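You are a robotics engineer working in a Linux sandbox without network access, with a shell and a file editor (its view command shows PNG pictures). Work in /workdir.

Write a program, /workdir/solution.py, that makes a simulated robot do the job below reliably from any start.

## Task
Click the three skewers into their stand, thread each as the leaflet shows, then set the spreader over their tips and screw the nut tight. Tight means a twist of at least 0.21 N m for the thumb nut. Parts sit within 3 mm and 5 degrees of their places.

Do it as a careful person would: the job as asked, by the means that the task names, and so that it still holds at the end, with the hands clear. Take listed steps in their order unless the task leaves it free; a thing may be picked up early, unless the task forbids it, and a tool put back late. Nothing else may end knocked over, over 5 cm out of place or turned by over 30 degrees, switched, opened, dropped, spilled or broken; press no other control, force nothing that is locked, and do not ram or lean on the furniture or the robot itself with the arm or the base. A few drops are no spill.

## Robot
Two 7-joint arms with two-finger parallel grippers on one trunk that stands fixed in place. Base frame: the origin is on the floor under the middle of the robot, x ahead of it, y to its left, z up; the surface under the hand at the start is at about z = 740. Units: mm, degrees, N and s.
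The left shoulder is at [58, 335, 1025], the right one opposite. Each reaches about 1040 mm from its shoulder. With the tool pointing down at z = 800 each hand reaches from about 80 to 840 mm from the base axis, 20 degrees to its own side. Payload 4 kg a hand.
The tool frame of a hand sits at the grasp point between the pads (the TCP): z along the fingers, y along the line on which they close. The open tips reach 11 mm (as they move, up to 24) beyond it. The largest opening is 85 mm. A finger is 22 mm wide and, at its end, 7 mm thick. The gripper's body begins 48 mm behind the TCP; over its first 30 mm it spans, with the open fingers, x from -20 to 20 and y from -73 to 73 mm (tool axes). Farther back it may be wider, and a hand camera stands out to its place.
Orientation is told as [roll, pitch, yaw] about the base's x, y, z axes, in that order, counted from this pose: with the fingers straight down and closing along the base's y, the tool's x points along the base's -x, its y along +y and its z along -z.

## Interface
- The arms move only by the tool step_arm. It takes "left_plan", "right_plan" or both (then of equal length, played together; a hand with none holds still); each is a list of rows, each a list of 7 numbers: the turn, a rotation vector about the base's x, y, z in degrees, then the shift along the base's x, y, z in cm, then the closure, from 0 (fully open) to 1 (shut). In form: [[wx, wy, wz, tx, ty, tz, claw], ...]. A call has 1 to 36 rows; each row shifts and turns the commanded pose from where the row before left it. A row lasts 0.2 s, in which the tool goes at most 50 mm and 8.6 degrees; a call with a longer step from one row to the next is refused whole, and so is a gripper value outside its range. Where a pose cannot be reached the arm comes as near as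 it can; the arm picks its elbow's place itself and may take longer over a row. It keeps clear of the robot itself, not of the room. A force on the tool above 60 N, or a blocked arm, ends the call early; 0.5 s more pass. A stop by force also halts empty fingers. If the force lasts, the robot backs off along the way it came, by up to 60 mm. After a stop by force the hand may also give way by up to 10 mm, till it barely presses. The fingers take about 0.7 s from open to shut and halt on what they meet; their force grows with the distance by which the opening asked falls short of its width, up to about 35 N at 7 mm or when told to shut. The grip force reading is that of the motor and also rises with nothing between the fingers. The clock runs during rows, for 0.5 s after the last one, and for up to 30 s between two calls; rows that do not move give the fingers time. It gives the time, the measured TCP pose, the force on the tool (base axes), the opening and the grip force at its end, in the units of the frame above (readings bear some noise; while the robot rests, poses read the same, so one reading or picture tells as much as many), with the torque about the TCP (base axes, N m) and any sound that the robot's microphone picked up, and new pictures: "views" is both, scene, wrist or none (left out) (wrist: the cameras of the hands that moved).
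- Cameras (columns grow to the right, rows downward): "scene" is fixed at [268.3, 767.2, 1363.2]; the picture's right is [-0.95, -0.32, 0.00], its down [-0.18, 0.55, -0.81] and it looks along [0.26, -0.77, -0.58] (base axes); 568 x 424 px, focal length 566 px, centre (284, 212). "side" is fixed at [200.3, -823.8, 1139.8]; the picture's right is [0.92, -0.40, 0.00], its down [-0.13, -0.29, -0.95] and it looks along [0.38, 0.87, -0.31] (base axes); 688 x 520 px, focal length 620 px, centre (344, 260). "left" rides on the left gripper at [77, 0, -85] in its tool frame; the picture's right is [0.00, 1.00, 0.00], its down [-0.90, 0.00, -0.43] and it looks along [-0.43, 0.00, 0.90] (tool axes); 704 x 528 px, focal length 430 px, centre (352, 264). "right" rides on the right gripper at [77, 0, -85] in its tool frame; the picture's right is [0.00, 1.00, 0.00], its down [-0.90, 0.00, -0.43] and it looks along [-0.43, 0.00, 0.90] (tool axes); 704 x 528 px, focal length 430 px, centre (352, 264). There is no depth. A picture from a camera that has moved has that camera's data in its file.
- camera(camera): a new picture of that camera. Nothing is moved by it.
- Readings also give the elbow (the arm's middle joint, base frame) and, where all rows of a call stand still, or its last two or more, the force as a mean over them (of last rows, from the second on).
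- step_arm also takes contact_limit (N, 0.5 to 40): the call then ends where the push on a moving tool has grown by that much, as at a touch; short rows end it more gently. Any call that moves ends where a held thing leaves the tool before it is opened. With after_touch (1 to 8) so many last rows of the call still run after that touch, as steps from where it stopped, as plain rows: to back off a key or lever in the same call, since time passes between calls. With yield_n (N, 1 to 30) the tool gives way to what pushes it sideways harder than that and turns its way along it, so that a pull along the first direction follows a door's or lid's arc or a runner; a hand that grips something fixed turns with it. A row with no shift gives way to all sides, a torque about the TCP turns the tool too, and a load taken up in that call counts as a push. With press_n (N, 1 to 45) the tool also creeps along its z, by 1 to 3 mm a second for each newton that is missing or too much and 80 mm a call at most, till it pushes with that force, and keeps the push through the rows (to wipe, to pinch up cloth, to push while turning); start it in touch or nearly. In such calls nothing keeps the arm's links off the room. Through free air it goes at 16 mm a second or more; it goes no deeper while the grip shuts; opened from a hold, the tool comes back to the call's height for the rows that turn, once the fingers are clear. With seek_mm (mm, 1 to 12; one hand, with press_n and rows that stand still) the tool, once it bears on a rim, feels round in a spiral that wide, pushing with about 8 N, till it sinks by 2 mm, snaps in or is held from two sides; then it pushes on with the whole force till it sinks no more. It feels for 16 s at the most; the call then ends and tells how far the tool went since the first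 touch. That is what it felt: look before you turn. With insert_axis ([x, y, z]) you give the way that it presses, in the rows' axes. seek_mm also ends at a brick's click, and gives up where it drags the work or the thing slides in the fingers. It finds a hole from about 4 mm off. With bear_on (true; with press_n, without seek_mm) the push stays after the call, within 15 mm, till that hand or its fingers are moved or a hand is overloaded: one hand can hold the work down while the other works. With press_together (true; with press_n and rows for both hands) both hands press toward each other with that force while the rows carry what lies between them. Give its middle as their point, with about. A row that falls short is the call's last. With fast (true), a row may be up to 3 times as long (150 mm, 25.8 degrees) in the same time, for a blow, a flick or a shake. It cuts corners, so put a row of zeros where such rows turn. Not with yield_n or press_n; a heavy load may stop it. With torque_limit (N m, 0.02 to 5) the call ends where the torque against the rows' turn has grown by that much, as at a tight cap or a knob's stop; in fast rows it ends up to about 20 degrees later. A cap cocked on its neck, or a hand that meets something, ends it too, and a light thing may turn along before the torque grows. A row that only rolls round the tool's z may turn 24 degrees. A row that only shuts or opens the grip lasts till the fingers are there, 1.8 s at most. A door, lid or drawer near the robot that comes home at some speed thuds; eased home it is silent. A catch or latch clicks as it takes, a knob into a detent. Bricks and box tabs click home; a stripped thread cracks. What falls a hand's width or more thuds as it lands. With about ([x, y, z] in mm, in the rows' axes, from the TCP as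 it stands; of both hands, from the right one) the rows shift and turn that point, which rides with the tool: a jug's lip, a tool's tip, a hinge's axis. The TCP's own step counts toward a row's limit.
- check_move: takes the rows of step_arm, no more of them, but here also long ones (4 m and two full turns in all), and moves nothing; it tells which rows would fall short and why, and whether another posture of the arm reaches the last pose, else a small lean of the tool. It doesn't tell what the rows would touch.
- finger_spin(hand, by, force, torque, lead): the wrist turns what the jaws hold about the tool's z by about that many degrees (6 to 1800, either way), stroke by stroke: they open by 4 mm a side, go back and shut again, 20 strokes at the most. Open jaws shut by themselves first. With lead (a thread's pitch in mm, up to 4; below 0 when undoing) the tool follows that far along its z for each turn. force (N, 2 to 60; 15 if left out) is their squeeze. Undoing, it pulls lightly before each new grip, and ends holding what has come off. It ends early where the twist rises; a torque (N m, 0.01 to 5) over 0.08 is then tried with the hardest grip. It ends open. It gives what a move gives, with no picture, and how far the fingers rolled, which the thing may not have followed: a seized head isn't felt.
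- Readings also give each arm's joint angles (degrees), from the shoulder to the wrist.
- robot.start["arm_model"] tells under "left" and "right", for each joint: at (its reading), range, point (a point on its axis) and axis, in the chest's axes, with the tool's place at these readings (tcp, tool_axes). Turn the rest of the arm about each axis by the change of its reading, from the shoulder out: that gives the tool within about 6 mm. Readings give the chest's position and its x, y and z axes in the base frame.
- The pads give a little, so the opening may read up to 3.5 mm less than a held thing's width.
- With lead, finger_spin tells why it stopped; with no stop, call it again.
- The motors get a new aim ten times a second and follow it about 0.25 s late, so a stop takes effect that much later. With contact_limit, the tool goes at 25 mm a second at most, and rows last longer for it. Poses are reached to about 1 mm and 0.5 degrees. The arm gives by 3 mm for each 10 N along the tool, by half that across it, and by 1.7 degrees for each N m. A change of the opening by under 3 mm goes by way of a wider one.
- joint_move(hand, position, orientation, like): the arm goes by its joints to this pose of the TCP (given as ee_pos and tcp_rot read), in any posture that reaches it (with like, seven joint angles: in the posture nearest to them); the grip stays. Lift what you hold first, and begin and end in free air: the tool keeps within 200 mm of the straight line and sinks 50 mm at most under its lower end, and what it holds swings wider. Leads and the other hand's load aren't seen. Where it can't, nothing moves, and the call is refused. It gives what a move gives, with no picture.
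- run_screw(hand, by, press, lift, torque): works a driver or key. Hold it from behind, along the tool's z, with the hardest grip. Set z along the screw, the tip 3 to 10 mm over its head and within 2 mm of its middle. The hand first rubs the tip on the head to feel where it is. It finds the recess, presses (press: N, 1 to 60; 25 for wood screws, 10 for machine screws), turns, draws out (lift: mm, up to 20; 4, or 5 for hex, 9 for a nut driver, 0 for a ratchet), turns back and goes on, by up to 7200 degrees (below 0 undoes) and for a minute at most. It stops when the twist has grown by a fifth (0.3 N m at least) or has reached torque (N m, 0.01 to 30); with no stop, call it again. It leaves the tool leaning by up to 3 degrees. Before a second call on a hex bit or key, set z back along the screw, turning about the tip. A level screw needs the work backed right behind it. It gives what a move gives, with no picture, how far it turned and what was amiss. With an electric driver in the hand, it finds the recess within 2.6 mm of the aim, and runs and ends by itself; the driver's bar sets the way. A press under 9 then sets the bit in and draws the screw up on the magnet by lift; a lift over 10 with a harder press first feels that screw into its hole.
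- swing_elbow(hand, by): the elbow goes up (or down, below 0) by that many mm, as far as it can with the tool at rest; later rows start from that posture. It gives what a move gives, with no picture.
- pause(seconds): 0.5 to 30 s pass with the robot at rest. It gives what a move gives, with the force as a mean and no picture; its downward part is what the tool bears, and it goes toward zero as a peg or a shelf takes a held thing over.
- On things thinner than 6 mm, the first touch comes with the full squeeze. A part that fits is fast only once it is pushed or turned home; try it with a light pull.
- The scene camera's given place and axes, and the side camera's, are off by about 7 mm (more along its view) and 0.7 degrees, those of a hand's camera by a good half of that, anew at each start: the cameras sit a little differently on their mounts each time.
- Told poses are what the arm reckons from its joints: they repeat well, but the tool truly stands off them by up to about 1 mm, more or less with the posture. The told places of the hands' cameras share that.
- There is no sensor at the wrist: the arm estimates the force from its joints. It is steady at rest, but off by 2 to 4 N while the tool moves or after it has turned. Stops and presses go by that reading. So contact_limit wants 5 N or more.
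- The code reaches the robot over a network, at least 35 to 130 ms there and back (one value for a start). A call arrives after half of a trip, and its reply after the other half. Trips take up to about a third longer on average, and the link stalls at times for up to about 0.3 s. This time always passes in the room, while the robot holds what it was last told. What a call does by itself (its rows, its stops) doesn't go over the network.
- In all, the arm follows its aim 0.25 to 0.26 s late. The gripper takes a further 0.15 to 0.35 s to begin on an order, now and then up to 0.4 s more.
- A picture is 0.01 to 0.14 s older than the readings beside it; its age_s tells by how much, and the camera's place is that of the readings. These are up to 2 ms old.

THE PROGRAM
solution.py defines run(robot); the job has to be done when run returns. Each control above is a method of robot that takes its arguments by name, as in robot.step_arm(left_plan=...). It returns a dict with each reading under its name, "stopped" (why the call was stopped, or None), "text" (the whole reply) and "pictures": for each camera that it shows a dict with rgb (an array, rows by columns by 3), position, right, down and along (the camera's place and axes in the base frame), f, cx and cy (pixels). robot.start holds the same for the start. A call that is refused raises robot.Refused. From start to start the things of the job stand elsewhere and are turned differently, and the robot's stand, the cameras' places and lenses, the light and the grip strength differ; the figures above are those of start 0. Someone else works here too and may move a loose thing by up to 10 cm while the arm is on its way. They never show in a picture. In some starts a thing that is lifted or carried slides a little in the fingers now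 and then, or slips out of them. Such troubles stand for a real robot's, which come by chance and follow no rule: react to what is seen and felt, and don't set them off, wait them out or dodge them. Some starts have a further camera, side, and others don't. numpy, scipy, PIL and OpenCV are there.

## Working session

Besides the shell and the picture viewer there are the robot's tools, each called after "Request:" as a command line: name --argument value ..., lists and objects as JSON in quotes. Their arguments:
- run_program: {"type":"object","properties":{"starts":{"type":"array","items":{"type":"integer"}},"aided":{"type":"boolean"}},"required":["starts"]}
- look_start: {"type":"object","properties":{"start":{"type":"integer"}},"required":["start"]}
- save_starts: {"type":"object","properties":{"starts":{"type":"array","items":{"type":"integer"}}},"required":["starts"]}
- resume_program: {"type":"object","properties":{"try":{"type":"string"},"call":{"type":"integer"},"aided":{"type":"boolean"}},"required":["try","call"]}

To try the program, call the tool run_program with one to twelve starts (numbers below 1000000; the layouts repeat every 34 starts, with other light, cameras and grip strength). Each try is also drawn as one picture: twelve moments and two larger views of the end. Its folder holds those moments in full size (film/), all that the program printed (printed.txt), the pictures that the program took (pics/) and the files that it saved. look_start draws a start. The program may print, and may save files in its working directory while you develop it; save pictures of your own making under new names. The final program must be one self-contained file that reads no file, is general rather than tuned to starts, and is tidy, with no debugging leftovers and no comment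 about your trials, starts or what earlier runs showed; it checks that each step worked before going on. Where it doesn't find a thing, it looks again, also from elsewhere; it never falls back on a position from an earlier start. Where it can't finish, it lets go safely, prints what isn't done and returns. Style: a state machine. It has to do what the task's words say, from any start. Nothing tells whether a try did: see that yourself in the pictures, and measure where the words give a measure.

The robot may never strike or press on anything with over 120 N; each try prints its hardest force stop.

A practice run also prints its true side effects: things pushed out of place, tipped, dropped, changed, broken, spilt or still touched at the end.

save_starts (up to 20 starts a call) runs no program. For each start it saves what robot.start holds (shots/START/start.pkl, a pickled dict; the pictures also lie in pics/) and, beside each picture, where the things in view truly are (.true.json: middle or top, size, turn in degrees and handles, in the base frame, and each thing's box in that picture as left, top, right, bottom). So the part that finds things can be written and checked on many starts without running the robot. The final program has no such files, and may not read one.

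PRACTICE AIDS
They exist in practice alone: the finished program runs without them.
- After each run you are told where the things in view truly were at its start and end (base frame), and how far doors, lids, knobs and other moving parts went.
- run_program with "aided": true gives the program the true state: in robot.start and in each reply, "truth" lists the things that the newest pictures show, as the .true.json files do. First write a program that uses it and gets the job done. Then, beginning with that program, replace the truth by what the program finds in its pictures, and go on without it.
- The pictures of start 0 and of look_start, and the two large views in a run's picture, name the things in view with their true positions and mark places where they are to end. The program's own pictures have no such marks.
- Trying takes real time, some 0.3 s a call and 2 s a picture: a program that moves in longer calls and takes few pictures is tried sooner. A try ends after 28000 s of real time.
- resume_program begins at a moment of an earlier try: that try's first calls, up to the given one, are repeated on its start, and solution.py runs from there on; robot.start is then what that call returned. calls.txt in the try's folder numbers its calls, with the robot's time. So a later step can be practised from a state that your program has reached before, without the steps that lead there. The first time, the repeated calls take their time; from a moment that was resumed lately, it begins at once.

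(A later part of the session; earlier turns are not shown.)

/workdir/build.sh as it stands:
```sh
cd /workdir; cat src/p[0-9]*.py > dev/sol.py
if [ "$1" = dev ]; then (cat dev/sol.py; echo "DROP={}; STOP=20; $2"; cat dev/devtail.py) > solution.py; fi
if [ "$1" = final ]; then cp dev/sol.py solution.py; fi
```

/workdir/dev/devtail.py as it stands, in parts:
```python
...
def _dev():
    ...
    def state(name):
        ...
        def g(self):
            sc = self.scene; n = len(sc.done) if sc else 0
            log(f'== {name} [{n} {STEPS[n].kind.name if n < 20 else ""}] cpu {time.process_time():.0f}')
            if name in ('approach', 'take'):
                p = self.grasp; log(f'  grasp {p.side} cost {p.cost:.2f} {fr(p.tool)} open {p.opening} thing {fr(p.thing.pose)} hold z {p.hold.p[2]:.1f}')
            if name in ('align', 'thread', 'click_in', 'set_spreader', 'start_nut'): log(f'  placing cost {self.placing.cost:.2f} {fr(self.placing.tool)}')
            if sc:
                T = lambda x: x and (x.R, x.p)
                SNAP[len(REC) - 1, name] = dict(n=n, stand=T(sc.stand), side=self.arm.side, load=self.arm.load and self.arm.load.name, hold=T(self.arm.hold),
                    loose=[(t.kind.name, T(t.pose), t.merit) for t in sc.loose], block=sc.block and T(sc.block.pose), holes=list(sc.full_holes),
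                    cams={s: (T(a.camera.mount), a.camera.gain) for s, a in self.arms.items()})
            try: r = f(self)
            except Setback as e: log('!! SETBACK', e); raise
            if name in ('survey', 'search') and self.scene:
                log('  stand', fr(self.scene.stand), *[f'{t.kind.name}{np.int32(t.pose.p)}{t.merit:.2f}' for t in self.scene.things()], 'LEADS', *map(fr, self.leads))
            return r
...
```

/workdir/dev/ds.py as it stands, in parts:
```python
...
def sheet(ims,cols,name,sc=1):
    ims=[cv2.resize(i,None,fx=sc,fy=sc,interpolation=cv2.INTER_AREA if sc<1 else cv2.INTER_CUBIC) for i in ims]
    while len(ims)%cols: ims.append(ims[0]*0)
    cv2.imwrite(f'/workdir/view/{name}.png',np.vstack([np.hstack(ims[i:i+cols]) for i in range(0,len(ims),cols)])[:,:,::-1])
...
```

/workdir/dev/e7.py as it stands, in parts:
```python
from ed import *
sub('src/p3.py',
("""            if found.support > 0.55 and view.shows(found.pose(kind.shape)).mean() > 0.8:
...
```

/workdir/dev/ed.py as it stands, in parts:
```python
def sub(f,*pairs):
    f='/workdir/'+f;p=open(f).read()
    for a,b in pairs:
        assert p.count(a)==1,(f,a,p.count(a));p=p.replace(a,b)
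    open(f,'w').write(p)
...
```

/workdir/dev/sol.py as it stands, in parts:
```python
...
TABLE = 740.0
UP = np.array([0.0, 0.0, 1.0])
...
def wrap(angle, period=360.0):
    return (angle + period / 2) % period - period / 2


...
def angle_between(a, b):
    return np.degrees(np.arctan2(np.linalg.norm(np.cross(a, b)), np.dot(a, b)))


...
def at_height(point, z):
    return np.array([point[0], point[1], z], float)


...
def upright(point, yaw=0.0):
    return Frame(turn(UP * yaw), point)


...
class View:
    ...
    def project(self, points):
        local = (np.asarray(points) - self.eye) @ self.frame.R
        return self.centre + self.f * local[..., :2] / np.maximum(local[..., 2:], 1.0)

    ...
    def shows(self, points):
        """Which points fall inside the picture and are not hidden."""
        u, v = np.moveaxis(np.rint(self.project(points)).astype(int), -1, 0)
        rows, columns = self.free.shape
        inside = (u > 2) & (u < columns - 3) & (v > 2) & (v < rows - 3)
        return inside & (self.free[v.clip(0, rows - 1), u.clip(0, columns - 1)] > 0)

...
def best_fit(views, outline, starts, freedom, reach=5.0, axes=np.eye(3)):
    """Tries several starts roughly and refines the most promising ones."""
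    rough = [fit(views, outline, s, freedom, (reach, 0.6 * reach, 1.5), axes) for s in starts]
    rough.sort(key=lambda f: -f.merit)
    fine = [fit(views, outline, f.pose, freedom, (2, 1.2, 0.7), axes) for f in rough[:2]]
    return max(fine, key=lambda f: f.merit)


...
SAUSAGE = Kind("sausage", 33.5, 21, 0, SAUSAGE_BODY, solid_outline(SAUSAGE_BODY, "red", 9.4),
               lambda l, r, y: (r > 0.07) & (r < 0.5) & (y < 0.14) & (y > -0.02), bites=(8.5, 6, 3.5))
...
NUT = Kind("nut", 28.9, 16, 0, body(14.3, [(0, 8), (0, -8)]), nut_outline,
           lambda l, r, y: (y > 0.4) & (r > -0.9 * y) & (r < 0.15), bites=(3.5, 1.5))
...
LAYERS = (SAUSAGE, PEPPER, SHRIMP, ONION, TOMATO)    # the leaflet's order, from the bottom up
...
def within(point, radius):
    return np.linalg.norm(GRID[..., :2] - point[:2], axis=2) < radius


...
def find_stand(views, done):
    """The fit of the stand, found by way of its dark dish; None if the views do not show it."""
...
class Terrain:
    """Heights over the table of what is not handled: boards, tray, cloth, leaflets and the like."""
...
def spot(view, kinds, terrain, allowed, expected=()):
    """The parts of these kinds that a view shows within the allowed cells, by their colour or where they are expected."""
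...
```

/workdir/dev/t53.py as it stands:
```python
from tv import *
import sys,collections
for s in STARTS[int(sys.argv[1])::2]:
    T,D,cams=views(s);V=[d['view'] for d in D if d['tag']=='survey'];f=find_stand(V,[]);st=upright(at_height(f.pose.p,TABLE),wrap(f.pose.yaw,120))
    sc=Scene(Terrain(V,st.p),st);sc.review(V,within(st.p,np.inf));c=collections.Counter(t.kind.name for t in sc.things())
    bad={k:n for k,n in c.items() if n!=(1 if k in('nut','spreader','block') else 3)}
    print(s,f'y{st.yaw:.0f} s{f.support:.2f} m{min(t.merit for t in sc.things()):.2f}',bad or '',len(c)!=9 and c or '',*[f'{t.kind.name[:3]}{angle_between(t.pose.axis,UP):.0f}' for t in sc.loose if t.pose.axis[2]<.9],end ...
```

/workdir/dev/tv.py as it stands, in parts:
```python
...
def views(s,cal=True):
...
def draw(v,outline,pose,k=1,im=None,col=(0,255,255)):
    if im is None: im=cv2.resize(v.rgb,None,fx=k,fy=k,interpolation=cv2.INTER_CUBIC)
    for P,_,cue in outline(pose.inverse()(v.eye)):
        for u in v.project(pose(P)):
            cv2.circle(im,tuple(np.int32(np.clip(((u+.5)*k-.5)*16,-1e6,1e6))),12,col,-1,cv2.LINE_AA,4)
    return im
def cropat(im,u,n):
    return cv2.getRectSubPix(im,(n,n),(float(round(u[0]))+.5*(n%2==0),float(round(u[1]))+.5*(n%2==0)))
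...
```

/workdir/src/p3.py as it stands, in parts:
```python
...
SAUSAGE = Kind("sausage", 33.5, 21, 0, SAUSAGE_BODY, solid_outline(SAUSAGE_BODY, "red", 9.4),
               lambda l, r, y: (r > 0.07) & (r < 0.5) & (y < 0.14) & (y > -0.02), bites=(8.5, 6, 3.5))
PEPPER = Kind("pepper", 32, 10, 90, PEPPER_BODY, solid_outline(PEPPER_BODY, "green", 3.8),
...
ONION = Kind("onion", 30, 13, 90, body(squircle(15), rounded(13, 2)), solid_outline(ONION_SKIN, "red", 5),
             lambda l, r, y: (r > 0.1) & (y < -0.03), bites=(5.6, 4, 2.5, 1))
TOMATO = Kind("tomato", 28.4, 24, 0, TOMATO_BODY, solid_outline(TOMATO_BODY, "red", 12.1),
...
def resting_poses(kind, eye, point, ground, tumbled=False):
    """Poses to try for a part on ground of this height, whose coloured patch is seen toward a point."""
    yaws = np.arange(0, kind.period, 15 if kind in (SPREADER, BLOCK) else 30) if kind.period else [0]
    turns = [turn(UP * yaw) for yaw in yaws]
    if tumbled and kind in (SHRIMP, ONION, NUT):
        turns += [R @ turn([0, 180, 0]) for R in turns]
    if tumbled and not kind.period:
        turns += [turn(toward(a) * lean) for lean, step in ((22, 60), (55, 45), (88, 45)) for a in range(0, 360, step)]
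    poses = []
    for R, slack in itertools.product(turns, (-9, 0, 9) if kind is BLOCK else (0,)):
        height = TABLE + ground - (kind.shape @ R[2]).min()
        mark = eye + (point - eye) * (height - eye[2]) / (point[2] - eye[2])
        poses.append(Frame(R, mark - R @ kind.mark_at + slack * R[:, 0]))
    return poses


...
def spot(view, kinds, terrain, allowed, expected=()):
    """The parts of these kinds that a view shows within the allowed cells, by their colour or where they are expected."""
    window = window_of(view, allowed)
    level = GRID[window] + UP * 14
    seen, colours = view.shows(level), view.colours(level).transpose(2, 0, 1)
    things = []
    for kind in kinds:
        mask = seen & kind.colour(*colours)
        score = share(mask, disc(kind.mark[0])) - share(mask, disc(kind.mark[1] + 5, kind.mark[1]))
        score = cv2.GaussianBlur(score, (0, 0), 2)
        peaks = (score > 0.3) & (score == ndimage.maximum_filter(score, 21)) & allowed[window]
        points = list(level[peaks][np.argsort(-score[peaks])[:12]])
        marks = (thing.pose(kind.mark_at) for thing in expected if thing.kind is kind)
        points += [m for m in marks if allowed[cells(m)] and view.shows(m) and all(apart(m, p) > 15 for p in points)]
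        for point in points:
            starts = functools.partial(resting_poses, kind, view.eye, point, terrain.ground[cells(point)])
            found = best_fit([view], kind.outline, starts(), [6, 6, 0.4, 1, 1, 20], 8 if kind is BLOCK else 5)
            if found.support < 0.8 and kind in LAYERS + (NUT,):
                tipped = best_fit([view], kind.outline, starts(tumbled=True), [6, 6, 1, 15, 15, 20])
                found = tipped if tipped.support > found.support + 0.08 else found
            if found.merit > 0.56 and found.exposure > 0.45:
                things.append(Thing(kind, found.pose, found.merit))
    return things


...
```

```bash
cd /workdir; cat dev/ds.py; cat dev/mock.py; ls runs
```

```text
import pickle,cv2,numpy as np
STARTS=[1,4,17,18,20,22,23,28,30,31,32,33]
def load(s,run='008'):
    T,D=pickle.load(open(f'/workdir/runs/{run}_start{s}/data.pkl','rb'))
    for d in D:
        d['pic']['rgb']=cv2.imdecode(d['pic']['rgb'],1)
        for k in('position','right','down','along'): d['pic'][k]=np.array(d['pic'][k],float)
    return T,D
def sheet(ims,cols,name,sc=1):
    ims=[cv2.resize(i,None,fx=sc,fy=sc,interpolation=cv2.INTER_AREA if sc<1 else cv2.INTER_CUBIC) for i in ims]
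    while len(ims)%cols: ims.append(ims[0]*0)
    cv2.imwrite(f'/workdir/view/{name}.png',np.vstack([np.hstack(ims[i:i+cols]) for i in range(0,len(ims),cols)])[:,:,::-1])
from geo import corrected,proj
def loadc(s):
    T,D=load(s);x=pickle.load(open('/workdir/dev/cal_ba.pkl','rb'))[s].reshape(2,7)
    for d in D: d['cal']=corrected(d['pic'],x[int(d['hand']=='right')])
    return T,D
from tv import *
import sys,collections
class Mock:
    class Refused(Exception): pass
    def __init__(s,n):
        s.start=pickle.load(open(f'/workdir/shots/{n}/start.pkl','rb'));s.t={h:toolof(s.start,h) for h in SIDES};s.r=dict(s.start);s.time=0;s.calls=0;s.worst=0
    def step_arm(s,left_plan=None,right_plan=None,**k):
        h='left' if left_plan is not None else 'right';rows=left_plan or right_plan;assert 1<=len(rows)<=36
        for r in rows:
            assert np.linalg.norm(r[:3])<8.6 and np.linalg.norm(r[3:6])<5 and 0<=r[6]<=1,r
            s.t[h]=Frame(turn(r[:3])@s.t[h].R,s.t[h].p+10*np.array(r[3:6]))
            if s.calls>4: s.worst=max(s.worst,strain(h,s.t[h]))
        if 'contact_limit' in k and job.arm.load is NUT and apart(s.t[h].p,job.scene.stand.p)<5: s.t[h].p[2]=920
        s.time+=.2*len(rows)+.6;s.calls+=1
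        s.r=dict(s.r);s.r[h+'_ee_pos']=s.t[h].p;s.r[h+'_tcp_rot']=Rotation.from_matrix(s.t[h].R@np.diag([-1.,1,-1])).as_euler('xyz',degrees=True)
        s.r[h+'_joint angles']=[0]*7;s.r[h+'_opening']=85*(1-r[6]) if r[6]<1 else job.step.kind.width;s.r['heard']='snap';s.r['stopped']=None
        return s.r
    def finger_spin(s,**k): return dict(s.r,stopped='torque',**{'fingers rolled':'1.0'})
real=Scene.review
sol.measure=lambda v,t,ter:t.pose;sol.measure_held=lambda v,t:t.pose;sol.measure_skewer=lambda v,s,p,t:p;Scene.track_stand=lambda s,v:True;sol.find_seated=lambda v,s,st:st.seat
sol.calibrate=lambda *a:True
take=Job.take;al=Job.align
def t2(self):
    p=self.grasp;print(f'{p.thing.kind.name[:3]}{np.int32(p.thing.pose.p[:2])} {p.side[0]} c{p.cost:.1f} h{p.tool.yaw:.0f} t{p.tool.lean:.0f} o{p.opening-p.thing.kind.width:.0f}',end=' ');return take(self)
def a2(self):
    p=self.placing;print(f'> c{p.cost:.1f} h{p.tool.yaw:.0f} z{(p.tool@self.arm.hold.inverse()).p[2]:.0f}',end=' | '+'\n'*(len(self.scene.done)%3==2));return al(self)
if '-v' in sys.argv: Job.take=t2;Job.align=a2
for n in [int(a) for a in sys.argv[1:] if a.isdigit()] or STARTS:
    T,D,cams=views(n);m=Mock(n);job=Job(m);lr=job.look_round
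    def look_round():
        lr();return {h:[d['view'] for d in D if d['tag']=='survey' and d['hand']==h] for h in SIDES}
    job.look_round=look_round
    Scene.review=lambda s,v,a: real(s,v,a) if len(v)>1 and not s.done else None
    t0=time.time();job.run();print(n,'cpu %.0f time %.0f calls %d worst %.2f'%(time.time()-t0,m.time,m.calls,m.worst),job.scene.stand.p,job.scene.stand.yaw)
003_start0
004_start0
005_start0
006_start34
006_start68
007_start102
007_start136
007_start34
007_start68
008_start1
008_start17
008_start18
008_start20
008_start22
008_start23
008_start28
008_start30
008_start31
008_start32
008_start33
008_start4
009_start170
009_start171
009_start179
009_start188
009_start194
009_start198
009_start200
009_start202
010_start207
010_start209
010_start210
010_start211
010_start212
010_start214
010_start215
010_start216
011_start217
011_start219
011_start220
011_start223
011_start225
011_start229
011_start230
011_start231
012_start239
012_start240
012_start252
012_start256
012_start260
012_start266
012_start268
012_start271
```

```bash
cd /workdir && sh build.sh && cd dev && (time python t53.py 0 > /tmp/a0.txt 2>&1 & time python t53.py 1 > /tmp/a1.txt 2>&1; wait; cat /tmp/a0.txt; echo; cat /tmp/a1.txt)
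```

```text
1 y-0 s0.80 m0.75   sau40 | 17 y-1 s0.88 m0.82   | 20 y0 s0.81 m0.75 {'shrimp': 4, 'sausage': 2}  shr156 | 23 y-0 s0.75 m0.78   | 30 y0 s0.77 m0.85   sau26 | 32 y0 s0.91 m0.78   tom82 | 
4 y-0 s0.88 m0.87   | 18 y0 s0.90 m0.68   tom70 sau32 | 22 y0 s0.81 m0.84   | 28 y-31 s0.82 m0.89   | 31 y0 s0.77 m0.82   | 33 y0 s0.79 m0.87   tom87 | 
real	1m9.090s
user	1m7.757s
sys	0m0.458s

real	1m14.042s
user	1m12.967s
sys	0m0.615s
```

```bash
cd /workdir/dev && cat > t54.py <<'E'
from tv import *
import sys,collections
ims=[]
for s in (1,18,20,30):
    T,D,cams=views(s);V=[d['view'] for d in D if d['tag']=='survey'];f=find_stand(V,[]);st=upright(at_height(f.pose.p,TABLE),wrap(f.pose.yaw,120))
    ter=Terrain(V,st.p)
    tr=[t for t in T if t.get('tilt',0)>8]
    for t in tr:
        print(s,t['name'],t['centre'],t.get('tilt'))
        c=np.array(t['centre'])
        for i,v in enumerate(V):
            if not v.shows(c): continue
            th=spot(v,LAYERS+(NUT,),ter,within(c,25))
            print('   ',i,*[f'{x.kind.name[:3]} m{x.merit:.2f} a{angle_between(x.pose.axis,UP):.0f} {x.pose.p}' for x in th])
            ims.append(cv2.resize(cropat(v.rgb,v.project(c),70),None,fx=2.5,fy=2.5,interpolation=cv2.INTER_CUBIC))
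sheet(ims,8,'a')
E
python t54.py
```

```text
1 sausage round [589.0, 277.0, 755.0] 23
    1 sau m0.60 a59 [582.81 276.48 758.14]
    3 sau m0.75 a40 [587.7  276.56 758.3 ]
    5
18 cherry tomato [504.0, -210.0, 754.0] 122
    0 tom m0.85 a0 [ 503.87 -209.16  752.01]
    2 tom m0.97 a70 [ 503.38 -209.67  754.17]
    4 tom m0.81 a0 [ 500.82 -209.92  752.  ]
20 red onion square [469.0, -223.0, 751.0] 16
    0 oni m0.90 a1 [ 468.42 -222.98  746.56]
    2 oni m0.85 a0 [ 466.74 -223.09  746.46]
    4 oni m0.97 a16 [ 465.31 -222.67  746.63]
30 sausage round [521.0, 217.0, 755.0] 22
    1 sau m0.97 a26 [521.57 218.02 750.69]
    3 sau m0.82 a0 [518.05 216.85 750.47]
    5 sau m0.62 a73 [514.42 216.26 756.31]
```

```bash
cd /workdir/dev && cat > t54.py <<'E'
from tv import *
import sys,collections
ims=[]
for s in (18,20):
    T,D,cams=views(s);V=[d['view'] for d in D if d['tag']=='survey'];f=find_stand(V,[]);st=upright(at_height(f.pose.p,TABLE),wrap(f.pose.yaw,120))
    ter=Terrain(V,st.p)
    tr=[t for t in T if 'saus' in t['name']]
    for t in tr:
        print(s,t['name'],t['centre'],t.get('tilt'))
        c=np.array(t['centre'])
        for i,v in enumerate(V):
            if not v.shows(c): continue
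            th=spot(v,LAYERS+(NUT,),ter,within(c,25))
            print('   ',i,*[f'{x.kind.name[:3]} m{x.merit:.2f} a{angle_between(x.pose.axis,UP):.0f} {x.pose.p}' for x in th])
            ims.append(cv2.resize(cropat(v.rgb,v.project(c),70),None,fx=2,fy=2,interpolation=cv2.INTER_CUBIC))
sheet(ims,9,'a')
E
python t54.py
```

```text
18 sausage round [418.0, 296.0, 750.0] 0
    1 sau m0.85 a13 [419.   295.8  750.52]
    3 sau m0.86 a0 [417.2  295.72 750.48]
    5 shr m0.57 a23 [424.15 295.04 746.48]
18 sausage round [341.0, -54.0, 750.0] 0
    0
    1 sau m0.68 a32 [339.83 -56.24 754.79]
18 sausage round [420.0, 36.0, 750.0] 0
    0
    1 sau m0.79 a23 [418.85  34.97 757.93] shr m0.64 a155 [418.54  41.99 746.51]
    2 sau m0.87 a0 [419.41  37.93 750.51] shr m0.65 a162 [423.46  33.94 746.53]
    3 sau m0.67 a0 [418.44  34.45 750.49] shr m0.60 a171 [426.13  35.82 746.5 ]
    5
20 sausage round [398.0, 143.0, 750.0] 0
    1 sau m0.84 a0 [398.14 142.87 750.46]
    3 sau m0.88 a16 [396.25 141.96 750.35]
20 sausage round [398.0, -53.0, 750.0] 0
    0 sau m0.75 a28 [397.31 -50.63 754.63] shr m0.75 a156 [396.06 -59.81 746.5 ]
    1 sau m0.61 a44 [398.   -56.25 754.8 ] shr m0.62 a165 [395.82 -49.51 746.54]
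    3 sau m0.62 a35 [398.33 -51.39 758.03] shr m0.58 a34 [396.36 -45.59 746.51]
20 sausage round [502.0, 119.0, 756.0] 0
    1 sau m0.82 a0 [501.65 118.75 756.44]
    3 sau m0.86 a1 [501.5  118.19 756.43]
    5 sau m0.91 a0 [502.09 119.28 756.43] shr m0.59 a25 [501.94 120.72 752.62]
```

View /workdir/view/a.png

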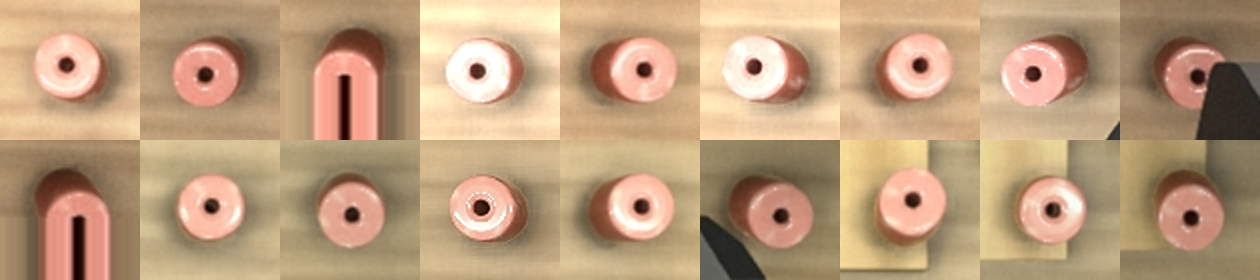

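```bash
cd /workdir/dev && cat > t55.py <<'E'
from tv import *
import sys,collections
ims=[]
for s,c,vs in ((20,(398,-53,750.5),(0,1,3)),(18,(341,-54,750.5),(0,1)),(18,(420,36,750.5),(1,)),(1,(589,277,755),(1,3))):
    T,D,cams=views(s);V=[d['view'] for d in D if d['tag']=='survey']
    for i in vs:
        v=V[i];c=np.array(c,float)
        f=best_fit([v],SAUSAGE.outline,[upright(c)],[6,6,.4,1,1,20]);print(s,i,f.pose.p,f.support)
        im=draw(v,SAUSAGE.outline,f.pose,4);ims.append(cropat(im,v.project(c)*4,240))
        r=np.uint8(np.clip(v.layers[...,1]/(v.layers[...,0]+30)*400+60,0,255));im=cv2.resize(np.dstack([r]*3),None,fx=4,fy=4,interpolation=cv2.INTER_CUBIC);ims.append(cropat(im,v.project(c)*4,240))
sheet(ims,6,'a')
E
python t55.py
```

```text
20 0 [397.01 -53.06 750.42] 0.7924270639162762
20 1 [397.42 -53.55 750.51] 0.911599851682036
20 3 [397.2  -53.64 750.46] 0.9161927801038139
18 0 [339.63 -51.7  750.5 ] 0.5944084058608233
18 1 [340.19 -56.35 750.5 ] 0.8659722701211028
18 1 [419.59  33.83 750.48] 0.8121837538461293
1 1 [589.3  276.32 755.  ] 0.6674972704398953
1 3 [588.38 277.92 755.01] 0.5881581968897212
```

View /workdir/view/a.png

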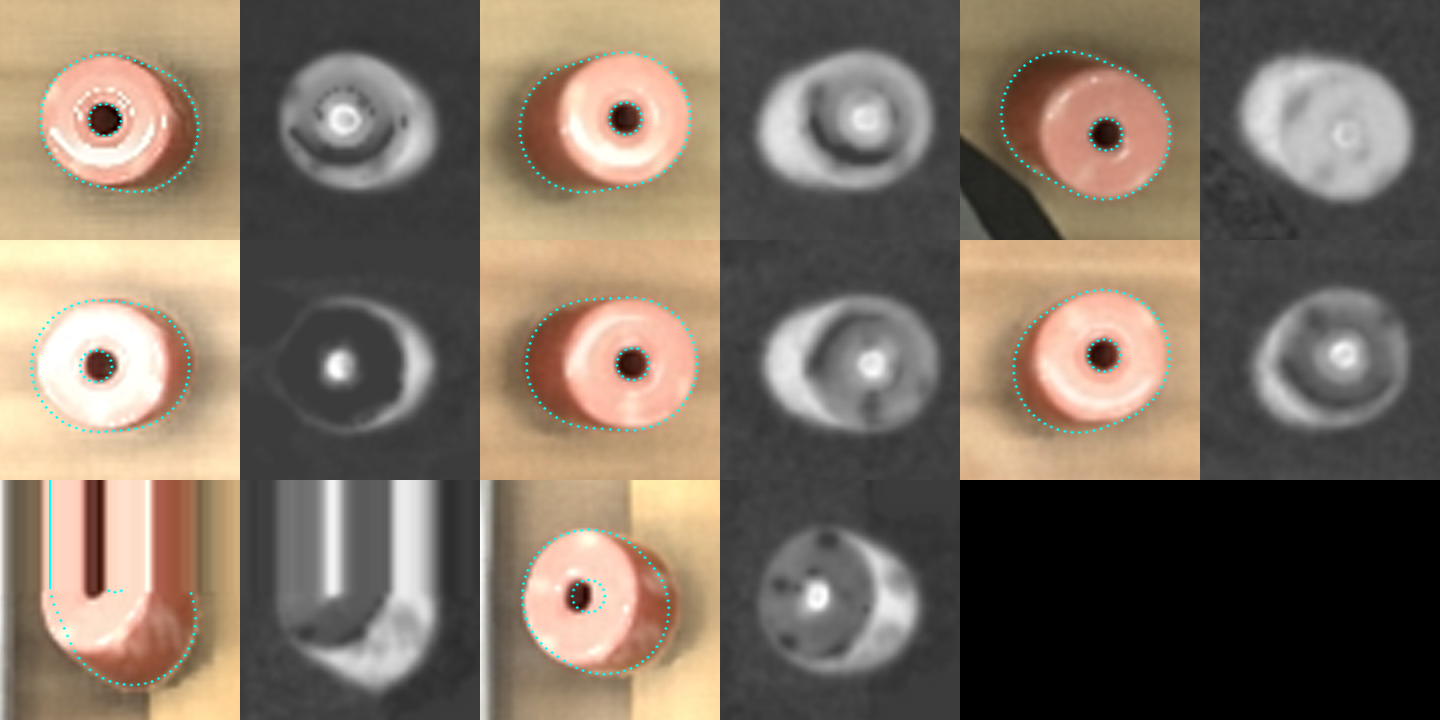

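```bash
cd /workdir && cat dev/ed.py && cat > dev/e9.py <<'E'
from ed import *
sub('src/p3.py',
('''        height = TABLE + ground - (kind.shape @ R[2]).min()
''','''        height = TABLE + ground - ((kind.shape - kind.mark_at) @ R[2]).min()
'''),
('''(y < 0.14) & (y > -0.02), bites=(8.5, 6, 3.5))''','''(y < 0.14) & (y > -0.02), mark_at=(0, 0, 10), bites=(8.5, 6, 3.5))'''),
('''(r > 0.1) & (y < -0.03), bites''','''(r > 0.1) & (y < -0.03), mark_at=(0, 0, 5), bites'''))
E
python dev/e9.py; sh build.sh; cd dev; (python t53.py 0 > /tmp/a0.txt 2>&1 & python t53.py 1 > /tmp/a1.txt 2>&1; wait; cat /tmp/a0.txt; echo; cat /tmp/a1.txt); python t54.py
```

```text
def sub(f,*pairs):
    f='/workdir/'+f;p=open(f).read()
    for a,b in pairs:
        assert p.count(a)==1,(f,a,p.count(a));p=p.replace(a,b)
    open(f,'w').write(p)
def between(f,a,b,new):
    f='/workdir/'+f;p=open(f).read();i=p.index(a);j=p.index(b,i+1) if b else len(p)
    open(f,'w').write(p[:i]+new+p[j:])
1 y-0 s0.80 m0.75   | 17 y-1 s0.88 m0.82   | 20 y0 s0.81 m0.85   | 23 y-0 s0.75 m0.78   | 30 y0 s0.77 m0.85   sau26 | 32 y0 s0.91 m0.78   tom82 | 
4 y-0 s0.88 m0.87   | 18 y0 s0.90 m0.85   tom70 | 22 y0 s0.81 m0.84   | 28 y-31 s0.82 m0.89   | 31 y0 s0.77 m0.82   | 33 y0 s0.79 m0.86   tom87 | 18 sausage round [418.0, 296.0, 750.0] 0
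    1 sau m0.77 a0 [418.24 295.23 750.52]
    3 sau m0.85 a0 [417.15 295.71 750.49]
    5 shr m0.57 a23 [424.15 295.04 746.48]
18 sausage round [341.0, -54.0, 750.0] 0
    0
    1 sau m0.85 a0 [340.2  -56.41 750.5 ]
18 sausage round [420.0, 36.0, 750.0] 0
    0
    1 sau m0.81 a0 [419.57  33.92 750.47] shr m0.64 a155 [418.54  41.99 746.51]
    2 sau m0.88 a0 [419.47  37.85 750.53] shr m0.65 a162 [423.46  33.94 746.53]
    3 sau m0.69 a4 [419.43  35.97 754.94] shr m0.60 a171 [426.13  35.82 746.5 ]
    5
20 sausage round [398.0, 143.0, 750.0] 0
    1 sau m0.85 a0 [398.15 142.84 750.46]
    3 sau m0.70 a0 [398.15 143.04 750.5 ]
20 sausage round [398.0, -53.0, 750.0] 0
    0 sau m0.81 a0 [396.98 -53.08 750.42] shr m0.75 a156 [396.06 -59.81 746.5 ]
    1 sau m0.90 a0 [397.43 -53.57 750.5 ] shr m0.62 a165 [395.82 -49.51 746.54]
    3 sau m0.85 a0 [397.2  -53.6  750.46] shr m0.58 a34 [396.36 -45.59 746.51]
20 sausage round [502.0, 119.0, 756.0] 0
    1 sau m0.81 a0 [501.66 118.74 756.43]
    3 sau m0.87 a1 [501.46 118.05 756.42]
    5 sau m0.92 a0 [502.08 119.25 756.44] shr m0.59 a25 [501.94 120.72 752.62]
```

```bash
cd /workdir && cat > dev/e10.py <<'E'
from ed import *
sub('src/p3.py',
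('''                found = tipped if tipped.support > found.support + 0.08 else found
''','''                tipped.support -= 0.08
                found = max(found, tipped, key=lambda f: f.support)
'''))
sub('dev/mock.py',("s.r[h+'_joint angles']=[0]*7;","s.r[h+'_joint angles']=[0]*7;s.r[h+'_gripper_force']=30;"))
sub('dev/devtail.py',("hold z {p.hold.p[2]:.1f}","hold z {p.hold and round(p.hold.p[2], 1)} drag {p.drag}"),
("            try: r = f(self)\n","            if REC[-1][2].get('time', 0) > CAP and name not in ('give_up', 'set_down', 'finish'): print('DEV CAP'); return self.give_up\n            try: r = f(self)\n"))
sub('build.sh',("STOP=20;","STOP=20; CAP=1700;"))
E
python dev/e10.py; sh build.sh; cd dev; (python mock.py 4 > /tmp/a0.txt 2>&1 & python mock.py 28 > /tmp/a1.txt 2>&1; wait; cat /tmp/a0.txt; echo; cat /tmp/a1.txt)
```

```text
The skewers are threaded, the spreader is on and the nut is tight.
4 cpu 62 time 582 calls 322 worst 1.00 [628.97  99.53 740.  ] -0.028596255832098905

The skewers are threaded, the spreader is on and the nut is tight.
28 cpu 28 time 559 calls 317 worst 0.95 [543.89   1.73 740.  ] -30.632828731556003
```

```bash
cd /workdir && cp -r src src_v4 && sh build.sh dev "DROP={i:0.12 for i in range(20)}; DROP.update({0:.15,1:.15,2:.15,18:.5,19:.5}); CAP=2000"
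```

```text
(no output)
```

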